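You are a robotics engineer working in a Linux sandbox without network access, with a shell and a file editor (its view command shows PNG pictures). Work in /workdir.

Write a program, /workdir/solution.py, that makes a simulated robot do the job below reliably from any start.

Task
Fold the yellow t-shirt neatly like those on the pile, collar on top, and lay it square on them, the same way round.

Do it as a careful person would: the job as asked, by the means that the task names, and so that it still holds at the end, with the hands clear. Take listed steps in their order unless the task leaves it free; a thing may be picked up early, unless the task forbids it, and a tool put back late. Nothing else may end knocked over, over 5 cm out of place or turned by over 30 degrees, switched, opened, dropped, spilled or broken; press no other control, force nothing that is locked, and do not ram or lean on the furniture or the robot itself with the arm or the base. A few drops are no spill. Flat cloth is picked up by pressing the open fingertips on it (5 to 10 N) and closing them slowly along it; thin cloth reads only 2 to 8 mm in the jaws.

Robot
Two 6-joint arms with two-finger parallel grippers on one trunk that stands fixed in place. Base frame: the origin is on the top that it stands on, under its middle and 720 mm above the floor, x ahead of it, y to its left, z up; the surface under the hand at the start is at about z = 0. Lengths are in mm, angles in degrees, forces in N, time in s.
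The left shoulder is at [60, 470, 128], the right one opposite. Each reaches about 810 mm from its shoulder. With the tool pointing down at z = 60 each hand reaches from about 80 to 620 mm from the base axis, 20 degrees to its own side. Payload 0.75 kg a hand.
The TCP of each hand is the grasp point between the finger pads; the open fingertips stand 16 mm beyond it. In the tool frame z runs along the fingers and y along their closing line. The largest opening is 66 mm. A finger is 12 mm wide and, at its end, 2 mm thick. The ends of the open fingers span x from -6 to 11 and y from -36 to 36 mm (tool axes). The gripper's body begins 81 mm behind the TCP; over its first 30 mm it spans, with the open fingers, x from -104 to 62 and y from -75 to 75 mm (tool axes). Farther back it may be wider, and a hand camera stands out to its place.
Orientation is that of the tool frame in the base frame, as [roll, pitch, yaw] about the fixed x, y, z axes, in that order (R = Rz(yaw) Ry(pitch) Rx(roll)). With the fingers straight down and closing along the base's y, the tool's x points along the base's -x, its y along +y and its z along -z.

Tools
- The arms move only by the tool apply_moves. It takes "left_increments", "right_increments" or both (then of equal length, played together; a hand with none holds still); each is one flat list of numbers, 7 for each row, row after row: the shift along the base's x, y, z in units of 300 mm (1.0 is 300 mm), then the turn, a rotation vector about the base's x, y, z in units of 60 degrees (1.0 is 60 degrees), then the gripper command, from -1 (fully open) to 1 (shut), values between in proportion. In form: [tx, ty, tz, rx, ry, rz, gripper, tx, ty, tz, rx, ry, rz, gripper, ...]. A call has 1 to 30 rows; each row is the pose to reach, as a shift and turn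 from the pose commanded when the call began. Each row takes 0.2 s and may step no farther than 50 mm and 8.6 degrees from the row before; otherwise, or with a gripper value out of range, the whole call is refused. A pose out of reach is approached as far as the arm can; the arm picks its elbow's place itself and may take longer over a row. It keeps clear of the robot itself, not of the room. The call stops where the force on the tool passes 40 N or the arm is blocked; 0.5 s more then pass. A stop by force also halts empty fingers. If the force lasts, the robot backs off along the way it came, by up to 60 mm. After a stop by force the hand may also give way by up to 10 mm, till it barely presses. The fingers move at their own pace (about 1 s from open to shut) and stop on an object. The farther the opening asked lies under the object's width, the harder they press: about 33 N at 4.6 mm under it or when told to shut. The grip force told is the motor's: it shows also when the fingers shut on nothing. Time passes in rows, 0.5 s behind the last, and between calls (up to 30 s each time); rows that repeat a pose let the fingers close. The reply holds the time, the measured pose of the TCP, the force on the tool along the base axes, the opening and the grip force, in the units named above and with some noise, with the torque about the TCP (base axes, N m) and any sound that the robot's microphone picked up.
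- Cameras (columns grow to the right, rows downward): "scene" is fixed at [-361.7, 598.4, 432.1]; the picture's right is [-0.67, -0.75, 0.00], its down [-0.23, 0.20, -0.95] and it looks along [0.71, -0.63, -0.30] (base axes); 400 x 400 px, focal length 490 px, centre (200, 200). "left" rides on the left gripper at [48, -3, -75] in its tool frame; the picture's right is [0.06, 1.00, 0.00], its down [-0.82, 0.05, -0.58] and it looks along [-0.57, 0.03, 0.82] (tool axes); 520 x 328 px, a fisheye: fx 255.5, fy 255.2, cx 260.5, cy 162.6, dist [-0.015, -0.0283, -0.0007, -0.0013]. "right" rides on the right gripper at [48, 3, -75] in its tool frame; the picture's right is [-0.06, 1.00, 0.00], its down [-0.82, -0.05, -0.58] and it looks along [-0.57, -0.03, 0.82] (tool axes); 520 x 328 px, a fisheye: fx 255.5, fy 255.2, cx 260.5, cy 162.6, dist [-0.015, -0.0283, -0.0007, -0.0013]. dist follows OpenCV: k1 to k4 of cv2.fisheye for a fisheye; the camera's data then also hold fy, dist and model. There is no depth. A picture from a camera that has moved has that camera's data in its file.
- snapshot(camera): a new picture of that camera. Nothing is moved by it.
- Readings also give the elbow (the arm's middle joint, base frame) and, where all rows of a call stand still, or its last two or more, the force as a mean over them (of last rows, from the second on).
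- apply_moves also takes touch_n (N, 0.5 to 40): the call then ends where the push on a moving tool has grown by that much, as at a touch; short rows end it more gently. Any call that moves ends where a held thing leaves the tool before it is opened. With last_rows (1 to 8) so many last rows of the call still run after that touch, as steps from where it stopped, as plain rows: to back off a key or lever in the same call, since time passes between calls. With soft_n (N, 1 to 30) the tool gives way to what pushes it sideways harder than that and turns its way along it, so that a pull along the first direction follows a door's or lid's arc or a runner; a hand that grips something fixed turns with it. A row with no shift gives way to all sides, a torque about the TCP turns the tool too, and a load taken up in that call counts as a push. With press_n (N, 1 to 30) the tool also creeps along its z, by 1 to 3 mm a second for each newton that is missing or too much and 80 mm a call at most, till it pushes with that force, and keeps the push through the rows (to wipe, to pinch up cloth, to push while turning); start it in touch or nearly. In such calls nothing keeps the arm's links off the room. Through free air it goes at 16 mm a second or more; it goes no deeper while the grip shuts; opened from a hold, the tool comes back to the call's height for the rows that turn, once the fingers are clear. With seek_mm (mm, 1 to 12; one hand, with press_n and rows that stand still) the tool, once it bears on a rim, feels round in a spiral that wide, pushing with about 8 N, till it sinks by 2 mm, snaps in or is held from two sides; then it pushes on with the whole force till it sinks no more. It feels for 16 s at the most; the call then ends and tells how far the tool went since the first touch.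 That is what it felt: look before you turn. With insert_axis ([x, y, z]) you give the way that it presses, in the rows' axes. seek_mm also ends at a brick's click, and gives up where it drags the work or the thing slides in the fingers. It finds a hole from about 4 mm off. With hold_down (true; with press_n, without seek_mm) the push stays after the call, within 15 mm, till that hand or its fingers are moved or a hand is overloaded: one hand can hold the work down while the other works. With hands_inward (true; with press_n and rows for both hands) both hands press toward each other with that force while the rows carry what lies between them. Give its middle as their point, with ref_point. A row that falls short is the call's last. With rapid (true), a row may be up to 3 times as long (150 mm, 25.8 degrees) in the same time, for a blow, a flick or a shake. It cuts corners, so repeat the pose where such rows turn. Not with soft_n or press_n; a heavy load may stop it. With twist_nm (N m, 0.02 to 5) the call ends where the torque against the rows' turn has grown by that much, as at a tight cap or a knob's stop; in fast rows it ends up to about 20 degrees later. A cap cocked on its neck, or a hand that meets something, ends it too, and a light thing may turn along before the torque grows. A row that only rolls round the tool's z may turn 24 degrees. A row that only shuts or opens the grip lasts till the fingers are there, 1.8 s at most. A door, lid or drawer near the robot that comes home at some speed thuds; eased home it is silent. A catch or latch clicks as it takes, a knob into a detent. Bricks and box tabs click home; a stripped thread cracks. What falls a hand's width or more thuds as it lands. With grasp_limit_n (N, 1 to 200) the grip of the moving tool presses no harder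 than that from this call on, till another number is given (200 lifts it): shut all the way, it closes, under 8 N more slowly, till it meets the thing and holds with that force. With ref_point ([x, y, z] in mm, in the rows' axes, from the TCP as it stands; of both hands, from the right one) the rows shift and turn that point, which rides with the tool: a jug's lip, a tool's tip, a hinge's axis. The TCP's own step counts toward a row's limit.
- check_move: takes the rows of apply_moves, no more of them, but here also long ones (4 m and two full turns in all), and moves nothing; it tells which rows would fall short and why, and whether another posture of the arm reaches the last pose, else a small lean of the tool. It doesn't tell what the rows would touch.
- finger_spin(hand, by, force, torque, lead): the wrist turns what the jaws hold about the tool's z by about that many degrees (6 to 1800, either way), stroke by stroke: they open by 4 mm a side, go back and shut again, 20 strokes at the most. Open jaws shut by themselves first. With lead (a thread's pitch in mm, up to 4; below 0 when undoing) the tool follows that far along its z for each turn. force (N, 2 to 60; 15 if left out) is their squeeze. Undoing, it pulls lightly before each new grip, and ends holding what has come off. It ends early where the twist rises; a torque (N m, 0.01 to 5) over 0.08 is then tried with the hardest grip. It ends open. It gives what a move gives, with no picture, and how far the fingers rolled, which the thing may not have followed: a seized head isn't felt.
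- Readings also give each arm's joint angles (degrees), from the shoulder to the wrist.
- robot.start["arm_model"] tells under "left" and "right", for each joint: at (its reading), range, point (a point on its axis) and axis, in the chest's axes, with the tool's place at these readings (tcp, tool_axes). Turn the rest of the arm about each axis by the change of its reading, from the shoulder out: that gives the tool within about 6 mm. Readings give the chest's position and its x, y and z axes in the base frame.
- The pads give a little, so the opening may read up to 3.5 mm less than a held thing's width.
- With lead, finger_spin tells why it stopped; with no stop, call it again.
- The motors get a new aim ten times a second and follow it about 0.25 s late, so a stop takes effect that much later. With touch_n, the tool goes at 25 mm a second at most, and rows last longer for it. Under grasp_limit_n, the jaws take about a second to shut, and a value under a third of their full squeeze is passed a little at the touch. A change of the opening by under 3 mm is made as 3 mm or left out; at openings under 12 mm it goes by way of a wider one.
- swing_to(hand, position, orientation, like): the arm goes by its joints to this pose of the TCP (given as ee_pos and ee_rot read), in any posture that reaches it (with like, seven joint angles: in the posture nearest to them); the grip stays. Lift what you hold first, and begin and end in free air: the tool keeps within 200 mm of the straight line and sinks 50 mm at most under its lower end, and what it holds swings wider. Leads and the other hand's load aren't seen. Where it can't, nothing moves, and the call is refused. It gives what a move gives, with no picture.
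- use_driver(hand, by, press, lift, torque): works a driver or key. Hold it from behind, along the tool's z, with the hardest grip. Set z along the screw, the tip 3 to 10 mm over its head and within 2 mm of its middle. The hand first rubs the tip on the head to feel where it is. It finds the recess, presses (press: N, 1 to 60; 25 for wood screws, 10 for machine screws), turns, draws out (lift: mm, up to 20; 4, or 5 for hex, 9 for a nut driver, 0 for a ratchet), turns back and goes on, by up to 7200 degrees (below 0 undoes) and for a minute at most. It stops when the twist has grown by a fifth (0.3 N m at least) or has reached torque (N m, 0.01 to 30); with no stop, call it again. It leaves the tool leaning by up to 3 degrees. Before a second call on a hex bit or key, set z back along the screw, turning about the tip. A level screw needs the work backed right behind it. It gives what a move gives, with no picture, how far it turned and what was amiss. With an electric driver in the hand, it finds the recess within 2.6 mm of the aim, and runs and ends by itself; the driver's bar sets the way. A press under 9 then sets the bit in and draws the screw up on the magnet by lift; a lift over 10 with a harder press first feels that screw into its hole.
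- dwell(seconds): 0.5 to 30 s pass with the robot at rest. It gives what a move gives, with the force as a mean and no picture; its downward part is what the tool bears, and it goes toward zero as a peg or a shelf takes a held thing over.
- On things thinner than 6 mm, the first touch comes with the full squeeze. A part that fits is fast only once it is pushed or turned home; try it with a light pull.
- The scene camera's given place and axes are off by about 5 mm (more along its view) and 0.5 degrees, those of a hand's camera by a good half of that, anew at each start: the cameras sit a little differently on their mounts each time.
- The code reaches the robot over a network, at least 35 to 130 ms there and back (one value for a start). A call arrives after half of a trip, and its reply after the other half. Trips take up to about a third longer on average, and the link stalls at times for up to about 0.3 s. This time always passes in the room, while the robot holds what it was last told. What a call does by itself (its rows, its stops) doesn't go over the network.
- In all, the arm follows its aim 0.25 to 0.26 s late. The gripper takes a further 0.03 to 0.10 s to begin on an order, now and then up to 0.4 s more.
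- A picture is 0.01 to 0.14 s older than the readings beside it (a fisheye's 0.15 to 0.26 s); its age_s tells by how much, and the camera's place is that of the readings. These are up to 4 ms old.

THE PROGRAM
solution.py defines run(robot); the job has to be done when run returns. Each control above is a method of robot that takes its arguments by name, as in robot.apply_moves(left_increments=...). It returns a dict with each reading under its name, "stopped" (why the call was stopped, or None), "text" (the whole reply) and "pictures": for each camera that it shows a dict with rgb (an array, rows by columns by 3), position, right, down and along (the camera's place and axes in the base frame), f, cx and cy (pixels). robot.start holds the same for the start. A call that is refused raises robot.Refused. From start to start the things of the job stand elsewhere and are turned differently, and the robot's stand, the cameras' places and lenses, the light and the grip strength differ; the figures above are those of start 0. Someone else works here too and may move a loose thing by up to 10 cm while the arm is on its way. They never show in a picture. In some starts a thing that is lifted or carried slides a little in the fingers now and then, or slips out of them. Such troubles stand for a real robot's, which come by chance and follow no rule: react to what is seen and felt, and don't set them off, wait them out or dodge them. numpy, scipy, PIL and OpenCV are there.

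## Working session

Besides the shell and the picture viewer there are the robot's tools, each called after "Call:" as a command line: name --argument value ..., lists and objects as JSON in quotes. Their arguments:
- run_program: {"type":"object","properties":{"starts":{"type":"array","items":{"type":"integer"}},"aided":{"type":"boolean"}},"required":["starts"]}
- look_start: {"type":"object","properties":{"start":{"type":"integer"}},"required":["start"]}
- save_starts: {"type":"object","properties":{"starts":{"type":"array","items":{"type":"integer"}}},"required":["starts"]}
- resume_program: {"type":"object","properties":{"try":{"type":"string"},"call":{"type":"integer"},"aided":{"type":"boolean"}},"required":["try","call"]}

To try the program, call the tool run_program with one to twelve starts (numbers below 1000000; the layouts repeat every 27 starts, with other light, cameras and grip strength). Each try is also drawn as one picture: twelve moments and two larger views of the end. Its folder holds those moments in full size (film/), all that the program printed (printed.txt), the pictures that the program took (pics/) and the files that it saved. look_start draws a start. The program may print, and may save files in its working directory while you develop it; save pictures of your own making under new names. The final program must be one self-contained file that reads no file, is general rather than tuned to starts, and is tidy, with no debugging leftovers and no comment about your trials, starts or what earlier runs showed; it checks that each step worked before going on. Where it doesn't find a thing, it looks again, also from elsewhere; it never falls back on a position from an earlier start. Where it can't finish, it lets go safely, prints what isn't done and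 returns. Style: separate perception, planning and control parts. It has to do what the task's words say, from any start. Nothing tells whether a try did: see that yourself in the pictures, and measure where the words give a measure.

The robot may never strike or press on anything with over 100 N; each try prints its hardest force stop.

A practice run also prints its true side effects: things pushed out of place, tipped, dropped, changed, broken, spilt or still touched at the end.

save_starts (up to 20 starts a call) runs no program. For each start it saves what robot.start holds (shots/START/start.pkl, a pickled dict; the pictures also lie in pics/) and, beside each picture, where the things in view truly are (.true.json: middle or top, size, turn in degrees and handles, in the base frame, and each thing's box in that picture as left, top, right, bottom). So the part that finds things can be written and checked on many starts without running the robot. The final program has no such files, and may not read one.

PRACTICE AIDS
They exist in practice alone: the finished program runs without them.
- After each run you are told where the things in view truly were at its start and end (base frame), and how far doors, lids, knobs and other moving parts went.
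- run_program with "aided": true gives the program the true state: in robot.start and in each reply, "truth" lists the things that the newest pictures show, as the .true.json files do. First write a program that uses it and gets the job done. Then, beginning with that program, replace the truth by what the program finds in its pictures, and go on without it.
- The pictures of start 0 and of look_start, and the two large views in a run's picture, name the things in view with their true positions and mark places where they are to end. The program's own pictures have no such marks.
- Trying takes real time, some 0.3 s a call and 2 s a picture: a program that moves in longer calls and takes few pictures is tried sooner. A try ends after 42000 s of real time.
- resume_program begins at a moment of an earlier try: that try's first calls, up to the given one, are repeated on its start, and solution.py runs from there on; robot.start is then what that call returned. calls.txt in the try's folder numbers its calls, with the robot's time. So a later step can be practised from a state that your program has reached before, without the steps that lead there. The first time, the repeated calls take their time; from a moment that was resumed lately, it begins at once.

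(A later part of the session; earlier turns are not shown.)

```bash
cd /workdir; cat src/d_planning.py
```

```text
# ---------------------------------------------------------------------------
# Planning: free space and the hands' paths
# ---------------------------------------------------------------------------

# Balls that cover a hand: place from the fingertips in tool axes, and radius.
HAND_BALLS = np.array([
    [0, -36, -4, 8], [0, 36, -4, 8], [0, -42, -55, 18], [0, 42, -55, 18],
    [0, -52, -112, 26], [0, 0, -112, 28], [0, 52, -112, 26], [45, 0, -100, 22],
    [-76, 0, -130, 32], [-35, 0, -140, 32], [0, 0, -165, 36], [0, 0, -215, 36]], float)
BALL_RADII = np.r_[HAND_BALLS[:, 3], [30.0] * 4]
FINGER_BALLS = 4
POST_FOOT_RADIUS, POST_RADIUS, POST_SLOPE = 55.0, 22.0, 0.3
# The post's foot and the arms' bases as upright drums: x, y, radius and height.
DRUMS = [(0.0, 0.0, POST_FOOT_RADIUS, 45.0), (0.0, 0.0, 42.0, 100.0),
         *((*SHOULDER[hand][:2], 95.0, 160.0) for hand in HANDS)]
ELBOW_RADIUS, HAND_GAP = 55.0, 35.0
HOVER = 45.0

# A waypoint: the turn counts from the pinch, the pace is in mm a row, and a rest ends a leg.
# `flipped` tells how far the pinched cloth is turned over; `lean` tips the tool.
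Way = namedtuple("Way", "point height turn pace rest flipped lean", defaults=(0.0, 40.0, False, 0.0, (0.0, 0.0)))
Stance = namedtuple("Stance", "cost closing yaw tilt")
Path = namedtuple("Path", "tips tools")
Carry = namedtuple("Carry", "grips paths paces rests")


def balls(links):
    hand = links.tip[..., None, :] + HAND_BALLS[:, :3] @ np.swapaxes(links.tool, -1, -2)
    share = np.array([0.15, 0.3, 0.45, 0.6])[:, None]
    forearm = links.wrist[..., None, :] * (1 - share) + links.elbow[..., None, :] * share
    return np.concatenate([hand, forearm], -2)


def gap_between(first, second):
    """The free distance between two arms' hands and forearms."""
    distances = length(balls(first)[..., :, None, :] - balls(second)[..., None, :, :])
    return (distances - BALL_RADII[:, None] - BALL_RADII).min((-1, -2))


def swept(grip):
    return grip.point + grip.sweep * unit(grip.closing)


def view_pose(hand, tip, lean, spin):
    toward = outward(hand, tip)
    return np.array(tip, float), tool_axes(toward + SIDE[hand] * spin, lean * unit(toward))


class Room:
    """What the hands keep clear of: the table, the walls, the robot's post and the pile."""

    def __init__(self):
        self.walls = unit(np.array([-90.0, 90.0])), np.full(2, LEAST_SIDE_ROOM)
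        self.pile, self.pile_top = None, 0.0

    def wall_distance(self, xy):
        normals, distances = self.walls
        return (distances - xy @ normals.T).min(-1)

    def surface(self, xy, margin=0.0):
        if self.pile is None:
            return np.zeros(np.shape(xy)[:-1])
        return self.pile_top * (self.pile.distance(xy) < margin)

    def clearance(self, links):
        """The least free distance round an arm; only the fingers may touch down."""
        centres = balls(links)
        xy, z = centres[..., :2], centres[..., 2]
        post = length(xy + np.maximum(z - 80.0, 0.0)[..., None] * [POST_SLOPE, 0.0]) - POST_RADIUS
        drums = [np.maximum(length(xy - [x, y]) - radius, z - height) for x, y, radius, height in DRUMS]
        free = np.min([self.wall_distance(xy), post, *drums], 0) - BALL_RADII - 10.0
        above = z - self.surface(xy, BALL_RADII) - BALL_RADII
        elbow = self.wall_distance(links.elbow[..., :2]) - ELBOW_RADIUS
        return np.min([free.min(-1), above[..., FINGER_BALLS:].min(-1), elbow], 0)


class Planner:
    """Chooses how the hands stand to pinch the cloth and how they lean as they carry it."""

    LEANS = np.arange(-25.0, 101.0, 5.0)

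    def __init__(self, arms, room):
        self.arms, self.room = arms, room

    def links(self, hand, tips, tools):
        return self.arms[hand].links(self.arms[hand].joints(tips, tools))

    def feasible(self, hand, tips, tools):
        joints = self.arms[hand].joints(tips, tools)
        return (joint_margin(joints) > 0) & (self.room.clearance(self.arms[hand].links(joints)) > 0)

    def stances(self, hand, grip, floor):
        """The stances in which the hand can pinch, best first."""
        skew, flip, tilt = (grid.ravel() for grid in np.meshgrid(
            np.arange(-90.0, 90.0, 10.0), [0.0, 180.0], np.arange(-42.0, 43.0, 7.0)))
        yaw = grip.closing - 90.0 + skew + flip
        tools = tool_axes(yaw, tilt[:, None] * unit(yaw))
        usable = np.all([self.feasible(hand, at_height(grip.point, floor + z), tools) for z in (0.0, HOVER)], 0)
        cost = (np.abs(skew) + np.maximum(np.abs(skew) - 45.0, 0.0) + 0.5 * np.abs(tilt)
                + 7.0 * (1.0 - grip.facing * unit(yaw - grip.inward)[:, 0]))
        order = np.flatnonzero(usable)[np.argsort(cost[usable])]
        return [Stance(cost[i], grip.closing + skew[i], yaw[i], tilt[i]) for i in order]

    def path(self, hand, grip, stance, samples, other_arm=None):
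        """The path through the samples that leans the tool as little as the arm and the other arm allow, or None."""
        tips = samples[:, :3].copy()
        tips[0, :2] = grip.point + grip.sweep * unit(stance.closing)
        yaws = stance.yaw + samples[:, 3] + samples[:, 4] * wrap(2 * (grip.over - stance.closing))
        travelled = np.r_[0.0, np.cumsum(length(np.diff(tips, axis=0)))]
        kept = np.clip(1.0 - travelled / 300.0, 0.0, 1.0)[:, None] * stance.tilt * unit(stance.yaw) + samples[:, 5:]
        radial = unit(outward(hand, tips))
        tools = tool_axes(yaws[:, None], kept[:, None] + self.LEANS[:, None] * radial[:, None])
        cost = np.where(self.feasible(hand, tips[:, None], tools), np.abs(self.LEANS), np.inf)
        if other_arm:
            gap = gap_between(self.links(hand, tips[:, None], tools), Links(*(part[:, None] for part in other_arm)))
            cost += np.maximum(HAND_GAP + 10.0 - gap, 0.0) ** 2
        change = np.abs(self.LEANS[:, None] - self.LEANS)
        change = np.where(change <= 10.0, change ** 2, np.inf)
        total, choices = np.where(self.LEANS == 0.0, 0.0, np.inf), []
        for row in cost[1:]:
            choices.append((total + change).argmin(1))
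            total = (total + change).min(1) + row
        if not np.isfinite(total.min()):
            return None
        steps = [total.argmin()]
        for choice in reversed(choices):
            steps.append(choice[steps[-1]])
        leans = self.LEANS[steps[::-1]]
        leans = np.where(leans < 0.0, leans, ndimage.maximum_filter1d(leans, 3))
        leans = ndimage.uniform_filter1d(leans, 3)
        leans[0] = 0.0
        path = Path(tips, tool_axes(yaws, kept + leans[:, None] * radial))
        joints = self.arms[hand].joints(*path)
        return path if np.abs(np.diff(joints, axis=0)).max() < 30.0 and joint_margin(joints).min() > -3.0 else None

    def carry(self, grips, ways):
        """Plan pinching as `grips` tell and going along `ways`; the last leg is that of the opened hands."""
        floors = {hand: float(self.room.surface(grip.point)) + grip.thickness for hand, grip in grips.items()}
        marks = {hand: np.array([[*swept(grip), floors[hand], 0.0, 0.0, 0.0, 0.0]]
                                + [[*way.point, way.height, way.turn, way.flipped, *way.lean] for way in ways[hand]])
                 for hand, grip in grips.items()}
        stretches = np.max([length(np.diff(mark, axis=0) * [1, 1, 1, 3, 200, 3, 3]) for mark in marks.values()], 0)
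        counts = np.ceil(stretches / 20.0 + 1e-6).astype(int)
        stops = np.r_[0, np.cumsum(counts)]
        samples = {hand: np.stack([np.interp(np.arange(stops[-1] + 1), stops, column) for column in mark.T], -1)
                   for hand, mark in marks.items()}
        lead = next(iter(ways.values()))
        paces = np.repeat([way.pace for way in lead], counts)
        rests = [0] + [stop for stop, way in zip(stops[1:], lead) if way.rest]

        @functools.lru_cache(None)
        def alone(hand, stance):
            return self.path(hand, grips[hand], stance, samples[hand])

        def pinch_pose(hand, stance):
            return Path(at_height(grips[hand].point, floors[hand]), tool_axes(stance.yaw, stance.tilt * unit(stance.yaw)))

        stances = [[(hand, stance) for stance in self.stances(hand, grips[hand], floors[hand])[:60]] for hand in grips]
        choices = sorted(itertools.product(*stances), key=lambda choice: sum(stance.cost for _, stance in choice))
        possible = (dict(choice) for choice in choices if all(alone(*entry) for entry in choice)
                    and self.apart({entry[0]: pinch_pose(*entry) for entry in choice}))
        for choice in itertools.islice(possible, 40):
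            paths = {hand: alone(hand, stance) for hand, stance in choice.items()}
            for other, hand in itertools.permutations(grips, 2):
                if not self.apart(paths):
                    paths[hand] = self.path(hand, grips[hand], choice[hand], samples[hand],
                                            self.links(other, *paths[other])) or paths[hand]
            if self.apart(paths):
                return Carry(grips, paths, paces, rests)
        raise Unreachable("the hands cannot reach that far")

    def apart(self, paths):
        return len(paths) < 2 or gap_between(*(self.links(hand, *paths[hand]) for hand in HANDS)).min() > HAND_GAP

    def parked(self, hand):
        return self.arms[hand].joints(*view_pose(hand, (340, 380 * SIDE[hand], 280), 15, 90))

    def leg(self, starts, ends):
        """How crowded a straight joint move of both arms is, and its paths, with the hands' spins timed best."""
        share = np.linspace(0.0, 1.0, 31)[:, None]
        timings = [np.hstack([share] * 5 + [spin])
                   for spin in (share, np.minimum(2 * share, 1.0), np.maximum(2 * share - 1, 0.0))]
        options = [[starts[hand] + timing * (ends[hand] - starts[hand]) for timing in timings] for hand in HANDS]

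        def crowding(pair):
            links = [self.arms[hand].links(joints) for hand, joints in zip(HANDS, pair)]
            spare = [gap_between(*links) - HAND_GAP, *(self.room.clearance(arm) for arm in links)]
            return (np.minimum(spare, 0.0) ** 2).sum()

        best = min(itertools.product(*options), key=crowding)
        return crowding(best), best

    def route(self, starts, ends):
        """Joint paths of both arms through free air: at once, one after the other, or with one parked between."""
        detours = [[]] + [[{**starts, hand: ends[hand]}] for hand in HANDS] \
            + [[{**pose, hand: self.parked(hand)} for pose in (starts, ends)] for hand in HANDS]
        routes = []
        for stops in detours:
            legs = [self.leg(*pair) for pair in zip([starts] + stops, stops + [ends])]
            routes.append((sum(crowding for crowding, _ in legs), [paths for _, paths in legs]))
            if routes[-1][0] < 50.0:
                break
        return dict(zip(HANDS, np.concatenate(min(routes, key=lambda route: route[0])[1], 1)))


# ---------------------------------------------------------------------------
# Planning: what to do with the cloth
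# ---------------------------------------------------------------------------

REACH = 725.0
PINCH_DEPTH = 14.0
SLEEVE_GAP = 446.0
SLEEVE_HANG, HEM_HANG = 315.0, 410.0
HALVING_HEIGHT, HEM_DRAWN = 220.0, 150.0
LET_GO, RETREAT = 9.0, 75.0
PINCH_OPENING = 46.0


def choose_placement(room, width):
    """Where the flat shirt is to lie so that the hands reach all its folds with most to spare."""
    x, y, toward = (grid.ravel() for grid in np.meshgrid(
        np.arange(240.0, 480.0, 8.0), np.arange(-20.0, 240.0, 8.0), np.arange(85.0, 128.0, 2.5)))
    centres = np.stack([x, y], -1)
    axes = unit(np.stack([toward - 90.0, toward], -1))

    def place(*points):
        return centres[:, None] + np.array(points) @ axes

    def reach(hand, *points):
        return REACH - length(place(*points) - SHOULDER[hand][:2])

    near = np.array([-1, 1])
    hem, sleeve = HEM + PINCH_DEPTH * unit(HEM_INWARD), SLEEVE + PINCH_DEPTH * unit(SLEEVE_INWARD)
    hung = hem + [0.0, HEM_HANG + 20.0]
    outline = place(*SHIRT.points[::3])
    margins = [reach("right", hem, hem * near), reach("left", sleeve),
               reach("left", [width / 2 - 12.0, hem[1]]) + 15.0, reach("right", [12.0 - width / 2, 185.0]),
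               room.wall_distance(place(hem, sleeve)) - 45.0,
               room.pile.distance(outline) - 5.0, room.pile.distance(place(hem * near)) - 45.0,
               length(outline) - POST_FOOT_RADIUS - 20.0, length(place(sleeve * near)) - 125.0,
               reach("right", hung * near) - 10.0]
    best = np.hstack(margins).min(1).argmax()
    return Shape(centres[best], toward[best])


def letting_go(last, floor, comb=(0.0, 0.0)):
    """Come to rest over the end of a way, open, move on by `comb` to flatten the pinched cloth, and rise."""
    last = last._replace(height=floor + LET_GO, pace=22.0, rest=False)
    combed = last._replace(point=last.point + comb)
    return [last._replace(rest=True), combed, combed._replace(height=floor + RETREAT, pace=40.0, rest=True)]


def dragging(room, grip, escape, extra_turn):
    """Pull a corner out toward `escape`, let the shirt hang from it and trail it over the table."""
    start = np.array([260.0, -10.0])
    toward = next((angle for angle in np.arange(50.0, 90.0, 2.0)
                   if room.wall_distance(start + 470.0 * unit(angle)) > 110.0), 90.0)
    turn = wrap(toward + 180.0 - grip.inward) + extra_turn
    clear = grip.point + 80.0 * unit(escape)
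    floor = float(room.surface(grip.point))
    return [Way(grip.point + 20.0 * unit(escape), floor + 35.0), Way(clear, floor + 100.0),
            Way(0.8 * clear + 0.2 * start, 300.0, 0.4 * turn, 45.0), Way(start, 520.0, turn, 45.0, True),
            Way(start + 60.0 * unit(toward), 450.0, turn, 35.0), Way(start + 430.0 * unit(toward), 60.0, turn, 45.0),
            *letting_go(Way(start + 470.0 * unit(toward), 0.0, turn), 0.0)]


def far_pair(outline, held):
    """A corner that a hand has just let go, and a far one that hung from it.

    Hung from one hand, the other sleeve trails on the outer side; hung from two, it is the sharpest corner below.
    """
    def promise(pair):
        anchor, corner = pair
        return length(corner.point - anchor.point) + (0.6 * corner.point[0] if len(held) == 1 else -4.0 * corner.angle)

    corners = outline.corners()
    anchors = [min(corners, key=lambda corner: length(corner.point - point)) for point in held]
    pairs = [(anchor, corner) for anchor in anchors for corner in corners
             if length(corner.point - anchor.point) > (380.0 if len(held) == 1 else 300.0) and length(corner.point - held).min() > 150.0]
    return max(pairs, key=promise, default=None)


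def span(points):
    """The middle, heading and length of the line from the right hand's point to the left's."""
    across = points["left"] - points["right"]
    return points["right"] + across / 2, 90.0 + wrap(heading(across) - 90.0), length(across)


def hanging(room, grips, tops, height, closings=None, flipped=0.0, lean=np.zeros(2)):
    """Lift the cloth with both hands until it hangs free, and bring them over `tops`.

    The hands end up closing along `closings` if they are given; the left one ends up tipped by `lean`.
    """
    first, last = span({hand: swept(grip) for hand, grip in grips.items()}), span(tops)
    ways = {}
    for hand, grip in grips.items():
        turn = last[1] - first[1]
        if closings:
            turn += wrap(2 * (closings[hand] - grip.closing - turn)) / 2
        ways[hand] = [Way(swept(grip), float(room.surface(grip.point)) + 40.0, pace=30.0, flipped=0.2 * flipped)]
        for share, lift, pace in [(0.1, 0.55, 45.0), (0.3, 0.95, 45.0), (0.57, 1.0, 45.0), (0.85, 1.0, 45.0),
                                  (1.0, 1.0, 30.0)]:
            middle, across, gap = (a + share * (b - a) for a, b in zip(first, last))
            ways[hand].append(Way(middle + SIDE[hand] * gap / 2 * unit(across), lift * height, share * turn,
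                                  pace, share == 1.0, 0.5 * flipped, share * lean * (hand == "left")))
    return ways


def laying(room, grips, ends, toward, hang, drag, closings=None, flipped=0.0):
    """Let the shirt hang from both hands, and draw it out on the table along `toward` to end at `ends`."""
    forth = unit(toward)
    ways = hanging(room, grips, {hand: end - (hang + drag - 20.0) * forth for hand, end in ends.items()},
                   hang + 25.0, closings, flipped)
    for hand, way in ways.items():
        low = Way(ends[hand] - (drag + 25.0) * forth, 40.0, way[-1].turn, flipped=flipped)
        way += [way[-1]._replace(point=way[-1].point + 40.0 * forth, height=hang - 25.0, rest=False),
                low, *letting_go(low._replace(point=ends[hand]), 0.0)]
    return ways


def lowering(first, last, forth, hang, floor):
    """Lay cloth that hangs at one waypoint down along `forth` up to another, without pulling it over its bed."""
    return [Way(last.point - (1.0 - ahead) * hang * forth, floor + rise * hang, last.turn, 30.0, False,
                first.flipped + ahead * (last.flipped - first.flipped),
                first.lean + ahead * np.subtract(last.lean, first.lean))
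            for ahead, rise in [(0.0, 1.0), (0.3, 0.78), (0.6, 0.52), (0.85, 0.28)]]


def stacking(room, grips, packet, dodge, comb, lean):
    """Let the folded shirt hang from its collar's end, and lay it on the pile from its folded edge on.

    The left hand tips by `dodge` to get round the robot's post.
    """
    forth = unit(room.pile.heading)
    spots = {hand: packet.local(swept(grip)) for hand, grip in grips.items()}
    hang = np.mean([spot[1] for spot in spots.values()]) + packet.length / 2
    ends = {hand: room.pile.place(spot) for hand, spot in spots.items()}
    ways = hanging(room, grips, {hand: end - hang * forth for hand, end in ends.items()},
                   room.pile_top + hang + 35.0, lean=-dodge * forth)
    for hand, way in ways.items():
        last = Way(ends[hand], 0.0, way[-1].turn, lean=-lean * forth + 0.3 * way[-1].lean)
        way += [*lowering(way[-1], last, forth, hang + 5.0, room.pile_top),
                *letting_go(last, room.pile_top + 10.0, comb * forth)]
    return ways


def halving(grip, strip, comb, lean):
    """Lift the strip by a shoulder, which draws its hem within easy reach, and lay the shoulder on the hem."""
    forth, start = -unit(strip.heading), swept(grip)
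    to_hem = strip.local(start)[1] + strip.length / 2
    top = Way(start - 10.0 * forth, HALVING_HEIGHT, pace=35.0, rest=True, flipped=0.5)
    last = Way(start + (to_hem - HEM_DRAWN - 15.0) * forth, 0.0, flipped=1.0, lean=-lean * forth)
    return [Way(top.point, 40.0, pace=30.0, flipped=0.2), top,
            *lowering(top, last, forth, to_hem / 2 - 12.0, 10.0), *letting_go(last, 12.0, comb * forth)]


def folding(grip, frame, fold):
    """A low arc that rolls the cloth over until its folded edge lies on the fold line."""
    beyond, normal = beyond_fold(frame.local(grip.point), *fold)
    start, end = swept(grip), grip.point + (2 * beyond - 4.0) * (frame.place(-normal) - frame.centre)
    top = min(37.0 + 0.28 * length(end - start), 90.0)
    arc = [(0.06, 0.55, 0.2), (0.25, 0.9, 0.45), (0.5, 1.0, 0.7), (0.75, 0.85, 0.9), (0.93, 0.6, 1.0)]
    return [*(Way(start + share * (end - start), rise * top, pace=32.0, flipped=flipped)
              for share, rise, flipped in arc), *letting_go(Way(end, 0.0, flipped=1.0), 7.0)]
```

```bash
cd /workdir; cat src/e_control.py src/c_shape.py; cat src/z_a.py
```

```text
# ---------------------------------------------------------------------------
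# Control
# ---------------------------------------------------------------------------

# Camera stations of both hands: fingertips, outward lean, spin.
LOOK = [(((420, 200, 370), 25, 160), ((420, -150, 350), 28, 160)),
        (((220, 190, 300), 15, 150), ((170, -200, 310), 15, 150)),
        (((440, 100, 360), 35, 125), ((440, -120, 370), 35, 125))]
LOOK_AGAIN = [(((330, 120, 360), 25, 160), ((330, -150, 350), 25, 160)),
              (((400, 200, 280), 0, 90), ((400, -170, 280), 0, 90)),
              (((80, 150, 220), 25, 160), ((80, -150, 230), 25, 160)),
              (((-60, 250, 220), 0, 125), ((-60, -250, 230), 0, 125))]
SURVEY = [(((420, 130, 180), 35, 90), ((420, -150, 180), 35, 90)),
          (((400, 200, 200), 0, 0), ((400, -170, 200), 0, 0)),
          (((410, 190, 250), 10, -80), ((410, -170, 250), 10, -80))]

ROW_SHIFT, ROW_TURN, CALL_ROWS = 46.0, 8.0, 30
HOLDING_WIDTH = 1.0


def tcp(links):
    return links.tip - TCP_TO_TIP * links.tool[..., 2]


def subdivided(rows, parts):
    steps = np.arange((len(rows) - 1) * parts + 1) / parts
    return np.stack([np.interp(steps, np.arange(len(rows)), column) for column in rows.T], -1)


def press_depth(hand, point):
    """How far to aim under the cloth for a push of some 8 N: the arm is softer the farther it reaches."""
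    return np.clip(length(point[:2] - SHOULDER[hand][:2]) / 100.0, 2.5, 7.0)


class Hands:
    """Moves both arms along joint paths, pinches and releases, and takes pictures."""

    def __init__(self, robot, room):
        self.robot, self.room, self.reading = robot, room, robot.start
        self.arms = {hand: Arm(hand) for hand in HANDS}
        self.planner = Planner(self.arms, room)
        self.aims = {hand: self.joints(hand) for hand in HANDS}
        self.openings = dict.fromkeys(HANDS, FULL_OPENING)
        self.adrift = set(HANDS)
        self.fingers = {}

    def joints(self, hand):
        mirror = -SIDE[hand]
        return np.delete(self.reading[hand + "_joint angles"], 2) * [mirror, 1, 1, mirror, 1, mirror]

    def tip(self, hand):
        return self.arms[hand].links(self.joints(hand)).tip

    def holding(self, hand):
        return self.reading[hand + "_grip_width"] > HOLDING_WIDTH

    def play(self, rows):
        """Send rows of joint angles, in as many calls as they need."""
        while len(next(iter(rows.values()))):
            increments = {}
            for hand, joints in rows.items():
                origin, links = forward(hand, self.aims[hand]), forward(hand, joints[:CALL_ROWS])
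                grip = np.full(len(links.tip), 1.0 - 2.0 * self.openings[hand] / FULL_OPENING)
                increments[hand] = np.c_[(tcp(links) - tcp(origin)) / 300.0,
                                         rotation_between(origin.tool, links.tool) / 60.0, grip]
            turned = np.max([length(values[:, 3:6]) for values in increments.values()], 0) * 60.0
            count = np.argmax(np.r_[turned, 180.0] > 170.0)
            self.reading = self.robot.apply_moves(**{hand + "_increments": values[:count].ravel().tolist()
                                                     for hand, values in increments.items()})
            if self.reading["stopped"] or "out of reach" in self.reading["text"]:
                self.aims.update({hand: self.joints(hand) for hand in rows})
                self.adrift.update(rows)
                raise Setback(self.reading["stopped"] or "a hand fell short of its path")
            self.aims.update({hand: joints[count - 1] for hand, joints in rows.items()})
            rows = {hand: joints[count:] for hand, joints in rows.items()}

    def follow(self, paths, paces=ROW_SHIFT, wait_before=0, wait_after=0):
        """Go from the present aims along joint paths of equal length."""
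        paths = {hand: subdivided(np.vstack([self.aims[hand], joints]), 4) for hand, joints in paths.items()}
        paces, needs = np.repeat(paces, 4) if np.ndim(paces) else paces, []
        for hand, joints in paths.items():
            links = forward(hand, joints)
            needs += [length(np.diff(tcp(links), axis=0)) / np.minimum(paces, ROW_SHIFT),
                      length(rotation_between(links.tool[:-1], links.tool[1:])) / ROW_TURN]
        clock = np.r_[0.0, np.cumsum(np.max(needs, 0) + 1e-6)]
        ticks = np.linspace(0.0, clock[-1], int(np.ceil(clock[-1])) + 1)[1:]
        ticks = np.r_[[0.0] * wait_before, ticks, [clock[-1]] * wait_after]
        self.play({hand: np.stack([np.interp(ticks, clock, column) for column in joints.T], -1)
                   for hand, joints in paths.items()})

    def travel(self, goals, descents=None):
        """Go through free air with open hands and come to rest; a hand without a goal is parked."""
        goals = {hand: goals[hand] if hand in goals else self.planner.parked(hand) for hand in HANDS}
        ends = {**goals, **(descents or {})}
        self.openings = dict.fromkeys(HANDS, FULL_OPENING)
        self.follow({hand: np.vstack([joints, np.linspace(goals[hand], ends[hand], 5)])
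                     for hand, joints in self.planner.route(self.aims, goals).items()}, wait_after=3)

    def bend_elbows(self):
        """Get a stretched arm to bend the usual way: with the wrist at its limit it cannot bend the other."""
        for hand in HANDS:
            joints = self.aims[hand].copy()
            if joints[2] < 20.0:
                joints[2], joints[4] = max(joints[2], 11.2), 126.0
                self.follow({hand: np.linspace(joints, joints + [0, -15, 30, 0, 0, 0], 10)}, 20.0)

    def anchor(self):
        """Tell the robot the aims outright, where its own may have come to differ from them."""
        for hand in sorted(self.adrift):
            links = forward(hand, self.aims[hand])
            angles = Rotation.from_matrix(links.tool).as_euler("xyz", degrees=True)
            self.reading = self.robot.swing_to(hand=hand, position=tcp(links).tolist(), orientation=angles.tolist(),
                                               like=list(self.reading[hand + "_joint angles"]))
        self.adrift.clear()

    def view(self, hand):
        return View(self.arms[hand], self.robot.snapshot(camera=hand)["pictures"][hand], self.joints(hand))

    def views(self, stations):
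        views = []
        for station in stations:
            self.travel({hand: self.arms[hand].joints(*view_pose(hand, *pose)) for hand, pose in zip(HANDS, station)})
            views += [self.view(hand) for hand in HANDS]
        for view in views:
            self.fingers[view.arm.hand] = self.fingers.get(view.arm.hand, True) & ~view.open
        self.anchor()
        return views

    def pinch(self, plan, outline):
        """Look closely, press the open fingertips on the cloth and shut them. Returns the corrections."""
        grips = plan.grips
        poses = {hand: (at_height(grips[hand].point, path.tips[0, 2]), path.tools[0])
                 for hand, path in plan.paths.items()}
        hovers = {hand: self.arms[hand].joints(tip + HOVER * UP, tool) for hand, (tip, tool) in poses.items()}
        self.travel({hand: joints - [0, 8, 0, 0, 0, 0] for hand, joints in hovers.items()}, hovers)
        shifts, lags, goals, depths = {}, {}, {}, {}
        for hand, (tip, _) in poses.items():
            shifts[hand] = at_height(outline.shift_in(self.view(hand), self.fingers[hand], grips[hand]), 0.0)
            lags[hand], depths[hand] = self.tip(hand) - (tip + HOVER * UP), press_depth(hand, tip)
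            goals[hand] = tip + shifts[hand] - lags[hand] - depths[hand] * UP
        self.openings.update(dict.fromkeys(poses, PINCH_OPENING))
        heights, paces = np.array([25.0, 12.0, 0.0]), np.array([25.0, 13.0, 12.0])
        for _ in range(5):
            self.follow({hand: self.arms[hand].joints(goals[hand] + heights[:, None] * UP, tool)
                         for hand, (_, tool) in poses.items()}, paces)
            held_up = {hand: (self.tip(hand) - goals[hand] - lags[hand])[2] for hand in poses}
            if all(held_up[hand] > 0.55 * depths[hand] for hand in poses):
                break
            for hand in poses:
                goals[hand] = goals[hand] - (depths[hand] - held_up[hand]) * UP
            heights, paces = np.zeros(1), 12.0
        self.openings.update(dict.fromkeys(poses, 0.0))
        shares = np.array([[0.35], [0.7], [1.0]])[-3 if any(grip.sweep for grip in grips.values()) else -1:]
        self.play({hand: self.arms[hand].joints(goals[hand] + shares * (plan.paths[hand].tips[0] - tip), tool)
                   for hand, (tip, tool) in poses.items()})
        if len(shares) > 1:
            self.play({hand: self.aims[hand][None] for hand in poses})
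        if not all(self.holding(hand) for hand in poses):
            raise Setback("the fingers caught no cloth")
        return shifts

    def carry(self, plan, outline):
        """Pinch the cloth, take it along the planned paths, and let go before their last leg."""
        shifts = self.pinch(plan, outline)
        paths = {hand: self.arms[hand].joints(path.tips + shifts[hand], path.tools)
                 for hand, path in plan.paths.items()}
        for first, last in zip(plan.rests, plan.rests[1:]):
            releasing = last == plan.rests[-1]
            if releasing:
                self.openings.update(dict.fromkeys(paths, PINCH_OPENING))
            self.follow({hand: joints[first + 1:last + 1] for hand, joints in paths.items()},
                        plan.paces[first:last], wait_before=int(releasing))
            if not releasing and not all(self.holding(hand) for hand in paths):
                raise Setback("the cloth slipped out of the fingers")

    def upright(self, hand, height):
        """Joint angles that put the hand at a height over its spot, as upright as it can stand there."""
        links = self.arms[hand].links(self.aims[hand])
        tip = at_height(links.tip[:2], height + self.room.surface(links.tip[:2], 40.0))
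        toward = outward(hand, tip)
        tools = tool_axes(toward - self.aims[hand][5], np.arange(0.0, 101.0, 5.0)[:, None] * unit(toward))
        usable = self.planner.feasible(hand, tip, tools)
        return self.arms[hand].joints(tip, tools[usable.argmax()]) if usable.any() else self.aims[hand]

    def let_go(self):
        """Put down whatever the hands hold and lift them clear."""
        shut = [hand for hand in HANDS if self.openings[hand] == 0.0]
        high = [hand for hand in shut if self.holding(hand) and self.tip(hand)[2] > 90.0]
        if high:
            self.follow({hand: np.linspace(self.aims[hand], self.upright(hand, 70.0), 20) for hand in high})
        self.openings.update(dict.fromkeys(shut, PINCH_OPENING))
        self.follow({hand: self.aims[hand] - np.linspace(0.0, 8.0 * (self.tip(hand)[2] < 150.0), 5)[:, None]
                     * [0, 1, 0, 0, 0, 0] for hand in HANDS}, wait_before=1)


# ---------------------------------------------------------------------------
# Perception: the shirt's shape
# ---------------------------------------------------------------------------

# The pattern of a flat t-shirt about its middle: across to the right, and along to the collar.
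HEM = np.array([157.0, -212.0])
ARMPIT = np.array([157.0, 40.0])
CUFF = np.array([197.0, 22.0])
SLEEVE = np.array([240.0, 106.0])
SHOULDER_SEAM = np.array([150.0, 166.0])
COLLAR = np.array([50.0, 209.0])
NECK = np.array([20.0, 200.0])
HEM_INWARD, SLEEVE_INWARD = 135.0, 195.0
PATTERN_CELL, PATTERN_SPAN = 2.0, 600.0


class Pattern:
    """A flat piece of cloth, given by the corners of its right half."""

    def __init__(self, *half):
        corners = np.vstack([half, np.array(half[::-1]) * [-1, 1]])
        size = int(2 * PATTERN_SPAN / PATTERN_CELL)
        cells = ((corners[:, ::-1] + PATTERN_SPAN) / PATTERN_CELL).round().astype(np.int32)
        self.field = PATTERN_CELL * signed_distance(cv2.fillPoly(np.zeros((size, size), np.uint8), [cells], 1) > 0)
        self.points = resample(corners, 14.0)

    def distance(self, points):
        return lookup(self.field, (points + PATTERN_SPAN) / PATTERN_CELL)


SHIRT = Pattern(HEM, ARMPIT, CUFF, SLEEVE, SHOULDER_SEAM, COLLAR, NECK)
BODY = Pattern(HEM, SHOULDER_SEAM, COLLAR, NECK)


def beyond_fold(points, angle, offset):
    """How far points lie beyond a fold line, and the line's normal."""
    normal = unit(angle)
    return (points * normal).sum(-1, keepdims=True) - np.asarray(offset)[..., None], normal


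def folded(points, folds):
    for angle, offset in folds:
        beyond, normal = beyond_fold(points, angle, offset)
        points = points - 2 * np.maximum(beyond, 0.0) * normal
    return points


class Shape:
    """The shirt lying on the table, folded along lines given as (normal's angle, offset).

    The sleeves may be tucked in.
    """

    def __init__(self, centre, toward, folds=()):
        self.frame = Box(np.asarray(centre, float), toward, 0.0, 0.0)
        self.folds = [tuple(fold) for fold in folds]

    def place(self, points):
        return self.frame.place(folded(np.asarray(points, float), self.folds))

    def folded_along(self, fold):
        return Shape(self.frame.centre, self.frame.heading, self.folds + [fold])

    def corner(self, point, inward, side):
        """A corner of the pattern's right half, or for side -1 its mirror image, on the table."""
        tip, inside = self.place(np.array([point, point + 5.0 * unit(inward)]) * [side, 1])
        return Corner(tip, heading(inside - tip))

    def distance(self, xy, pattern):
        """The signed distance of table points from the folded pattern."""
        points = self.frame.local(xy)[None]
        cut = np.full(points.shape[:-1], -np.inf)
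        for angle, offset in reversed(self.folds):
            beyond, normal = beyond_fold(points, angle, offset)
            cut = np.concatenate([np.maximum(cut, beyond[..., 0])] * 2)
            points = np.concatenate([points, points - 2 * beyond * normal])
        return np.maximum(cut, pattern.distance(points)).min(0)

    def errors(self, outline):
        """How far the outline is from this shape, and this shape's edges are outside the outline."""
        points = outline.points[::3]
        return np.r_[np.maximum(self.distance(points, SHIRT), 0.0) + np.minimum(self.distance(points, BODY), 0.0),
                     np.maximum(outline.distance(self.place(BODY.points)), 0.0)]

    def misfit(self, outline):
        return np.sqrt(np.mean(self.errors(outline) ** 2))

    def fitted(self, outline):
        def shape(values):
            return Shape(values[:2], values[2], values[3:].reshape(-1, 2))
        start = np.r_[self.frame.centre, self.frame.heading, np.ravel(self.folds)]
        return shape(least_squares(lambda values: shape(values).errors(outline), start, x_scale="jac",
                                   loss="soft_l1", f_scale=3.0, max_nfev=25).x)


def find_hem(outline):
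    """How well the outline fits a hem that lies spread out with the sides next to it, and the shirt's shape."""
    edges = BODY.points[(BODY.points[:, 1] < -60.0) & (length(np.abs(BODY.points) - np.abs(HEM)) > 40.0)]

    def errors(pose):
        return outline.distance(Shape(pose[:2], pose[2]).place(edges))

    found = [(np.inf, None)]
    for corner, side in itertools.product(outline.corners(), (1, -1)):
        toward = corner.inward - 45.0 * side
        centre = Shape(corner.point, toward).place(-HEM * [side, 1])
        if outline.distance(Shape(centre, toward).place([0.0, -100.0])) < -60.0:
            pose = least_squares(errors, np.r_[centre, toward], loss="soft_l1", f_scale=3.0).x
            shape = Shape(pose[:2], pose[2])
            stray = np.maximum(shape.distance(outline.points, SHIRT) - 25.0, 0.0)
            found.append((np.sqrt(np.mean(errors(pose) ** 2) + np.mean(stray ** 2)), shape))
    return min(found, key=lambda entry: entry[0])

import sys,os; sys.path.insert(0,'/workdir/dev')
import rec,time,traceback
print=rec.log
def pick(stage,options):
    k=0
    while True:
        try: os.close(os.open(f'/workdir/locks/{stage}_{k}',os.O_CREAT|os.O_EXCL)); break
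        except FileExistsError: k+=1
    print('VARIANT',stage,options[k%len(options)]); return options[k%len(options)]
HALVES=[(10.,50.,0.),(10.,0.,0.),(3.,50.,0.),(10.,35.,25.)]
STACKS=[(12.,0.,0.),(20.,0.,0.),(12.,25.,0.)]
class Dev(Job):
    picked=None
    def variant(self,name,options):
        self.picked=self.picked or {}
        if name not in self.picked: self.picked[name]=pick(name,options)
        return self.picked[name]
    def look(self,height):
        o=Job.look(self,height)
        rec.dump(dict(kind='look',n=self.hands.robot.n,height=height,nviews=len(o.views),play=[v.play for v in o.views],errors={h:a.errors for h,a in self.hands.arms.items()},points=o.points,truth=self.hands.robot.Y,pile=tuple(self.room.pile),top=self.room.pile_top,walls=self.room.walls,shape=self.shape and (tuple(self.shape.frame),self.shape.folds)))
        return o
    def require(self,c,t):
        if not c:
            print('REQUIRE',t)
            if self.stage==self.fold_sides: self.enter(self.halve); raise Setback(t)
    def fold_side(self,outline,fold,*a):
        print(' fold',np.round(fold,1),[int(x) for x in a],'shape',self.shape.frame.centre,round(self.shape.frame.heading,1),np.ravel(self.shape.folds),round(self.shape.misfit(outline),1)); Job.fold_side(self,outline,fold,*a)
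    def fold_half(self,o,b):
        self.HALF=self.variant('half',HALVES); print(' strip',np.r_[b.centre,b[1:]]); Job.fold_half(self,o,b)
    def lay_on_pile(self,o,b):
        self.STACK=self.variant('stack',STACKS); print(' packet',np.r_[b.centre,b[1:]]); Job.lay_on_pile(self,o,b)
    def inspect(self):
        R=self.hands.robot; R.snapshot(camera='scene'); o=self.look(self.room.pile_top+14.); p=self.room.pile
        b,seam=collar_box(o.views,'yellow',o.points,self.room.pile_top+20.)
        print('on the pile:',p.local(b.centre),np.round([wrap(b.heading-p.heading),b.width,b.length,100*seam],1),); self.stage=None
def traced(name):
    f=getattr(Dev,name)
    def g(self,*a,**k):
        print('STEP',name,'call',self.hands.robot.n,'real',round(time.time()-self.hands.robot.t0)); self.hands.robot.tag=name; return f(self,*a,**k)
    setattr(Dev,name,g)
for name in('drag','lay_by_hem','lay_by_ends','fold_side','fold_half','lay_on_pile'): traced(name)
_carry=Hands.carry
def carry(self,plan,outline):
    z=next(iter(plan.paths.values())).tips[:,2]; r=list(plan.rests)
    if self.robot.tag=='lay_on_pile': r.insert(2,r[1]+int(np.argmax(z[r[1]:]<150)))
    plan=plan._replace(rests=r)
    rec.dump(dict(kind='plan',n=self.robot.n,tag=self.robot.tag,paths={h:tuple(p) for h,p in plan.paths.items()},rests=plan.rests,grips={h:tuple(c) for h,c in plan.grips.items()})); return _carry(self,plan,outline)
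Hands.carry=carry
_shift=Outline.shift_in
def shift_in(self,*a):
    s=_shift(self,*a); print('  shift',s); return s
Outline.shift_in=shift_in
def resume(job,R):
    import glob
    for run in sorted(glob.glob('/workdir/runs/0[2-9]*_start*'),reverse=True):
        if not os.path.exists(run+'/log.txt') or open(run+'/log.txt').readline().startswith('resumed'): continue
        if not any(abs(float(l.split()[1])-R.start['time_s'])<.06 for l in open(run+'/calls.txt')): continue
        L=rec.load(run); at=[i for i,e in enumerate(L) if e['kind']=='call' and e['reply'].get('time_s')==R.start['time_s'] and np.allclose(e['reply'].get('left_joint angles',0),R.start['left_joint angles'],atol=.3)]
        if at: break
    else: raise RuntimeError('no source run')
    print('resumed',run,L[at[0]]['n']); H=job.hands; V=[]
    for e in L:
        if e['kind']=='call' and len(V)<20:
            if e['name']!='snapshot': H.reading=e['reply']
            else: c=e['args']['camera']; V.append(View(H.arms[c],e['reply']['pictures'][c],H.joints(c))); H.fingers[c]=H.fingers.get(c,True)&~V[-1].open
    H.reading=R.start; calibrate(H.arms,V); job.reference=table_texture(V); job.room.walls=find_walls(V); job.room.pile,job.room.pile_top=find_pile(V); job.placement=choose_placement(job.room,job.room.pile.width)
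    k=[e for e in L[:at[0]+2] if e['kind']=='look'][-1]; tag=[e for e in L[at[0]:] if e['kind']=='plan'][0]['tag']
    job.shape=Shape(*k['shape'][0][:2],k['shape'][1]); job.box=job.shape.frame._replace(heading=job.shape.frame.heading-180.)
    job.enter({'fold_half':job.halve,'lay_on_pile':job.stack,'fold_side':job.fold_sides if job.shape.folds else job.spread}.get(tag,job.spread))
def script(job,R):
    if R.start['time_s']>0: resume(job,R)
    else: job.survey()
    print('pile',np.r_[job.room.pile.centre,job.room.pile[1:]],job.room.pile_top,'placement',job.placement.frame[:2]); bad=0
    while job.stage and bad<6:
        if time.time()-R.t0>(2700 if job.stage==job.spread else 4700): job.look(3.); return
        try: job.stage()
        except (Setback,R.Refused) as e: print('SETBACK',e); bad+=1; job.recover()
def run(robot):
    R=rec.Rec(robot)
    try: script(Dev(R),R)
    except Exception: print(traceback.format_exc())
```

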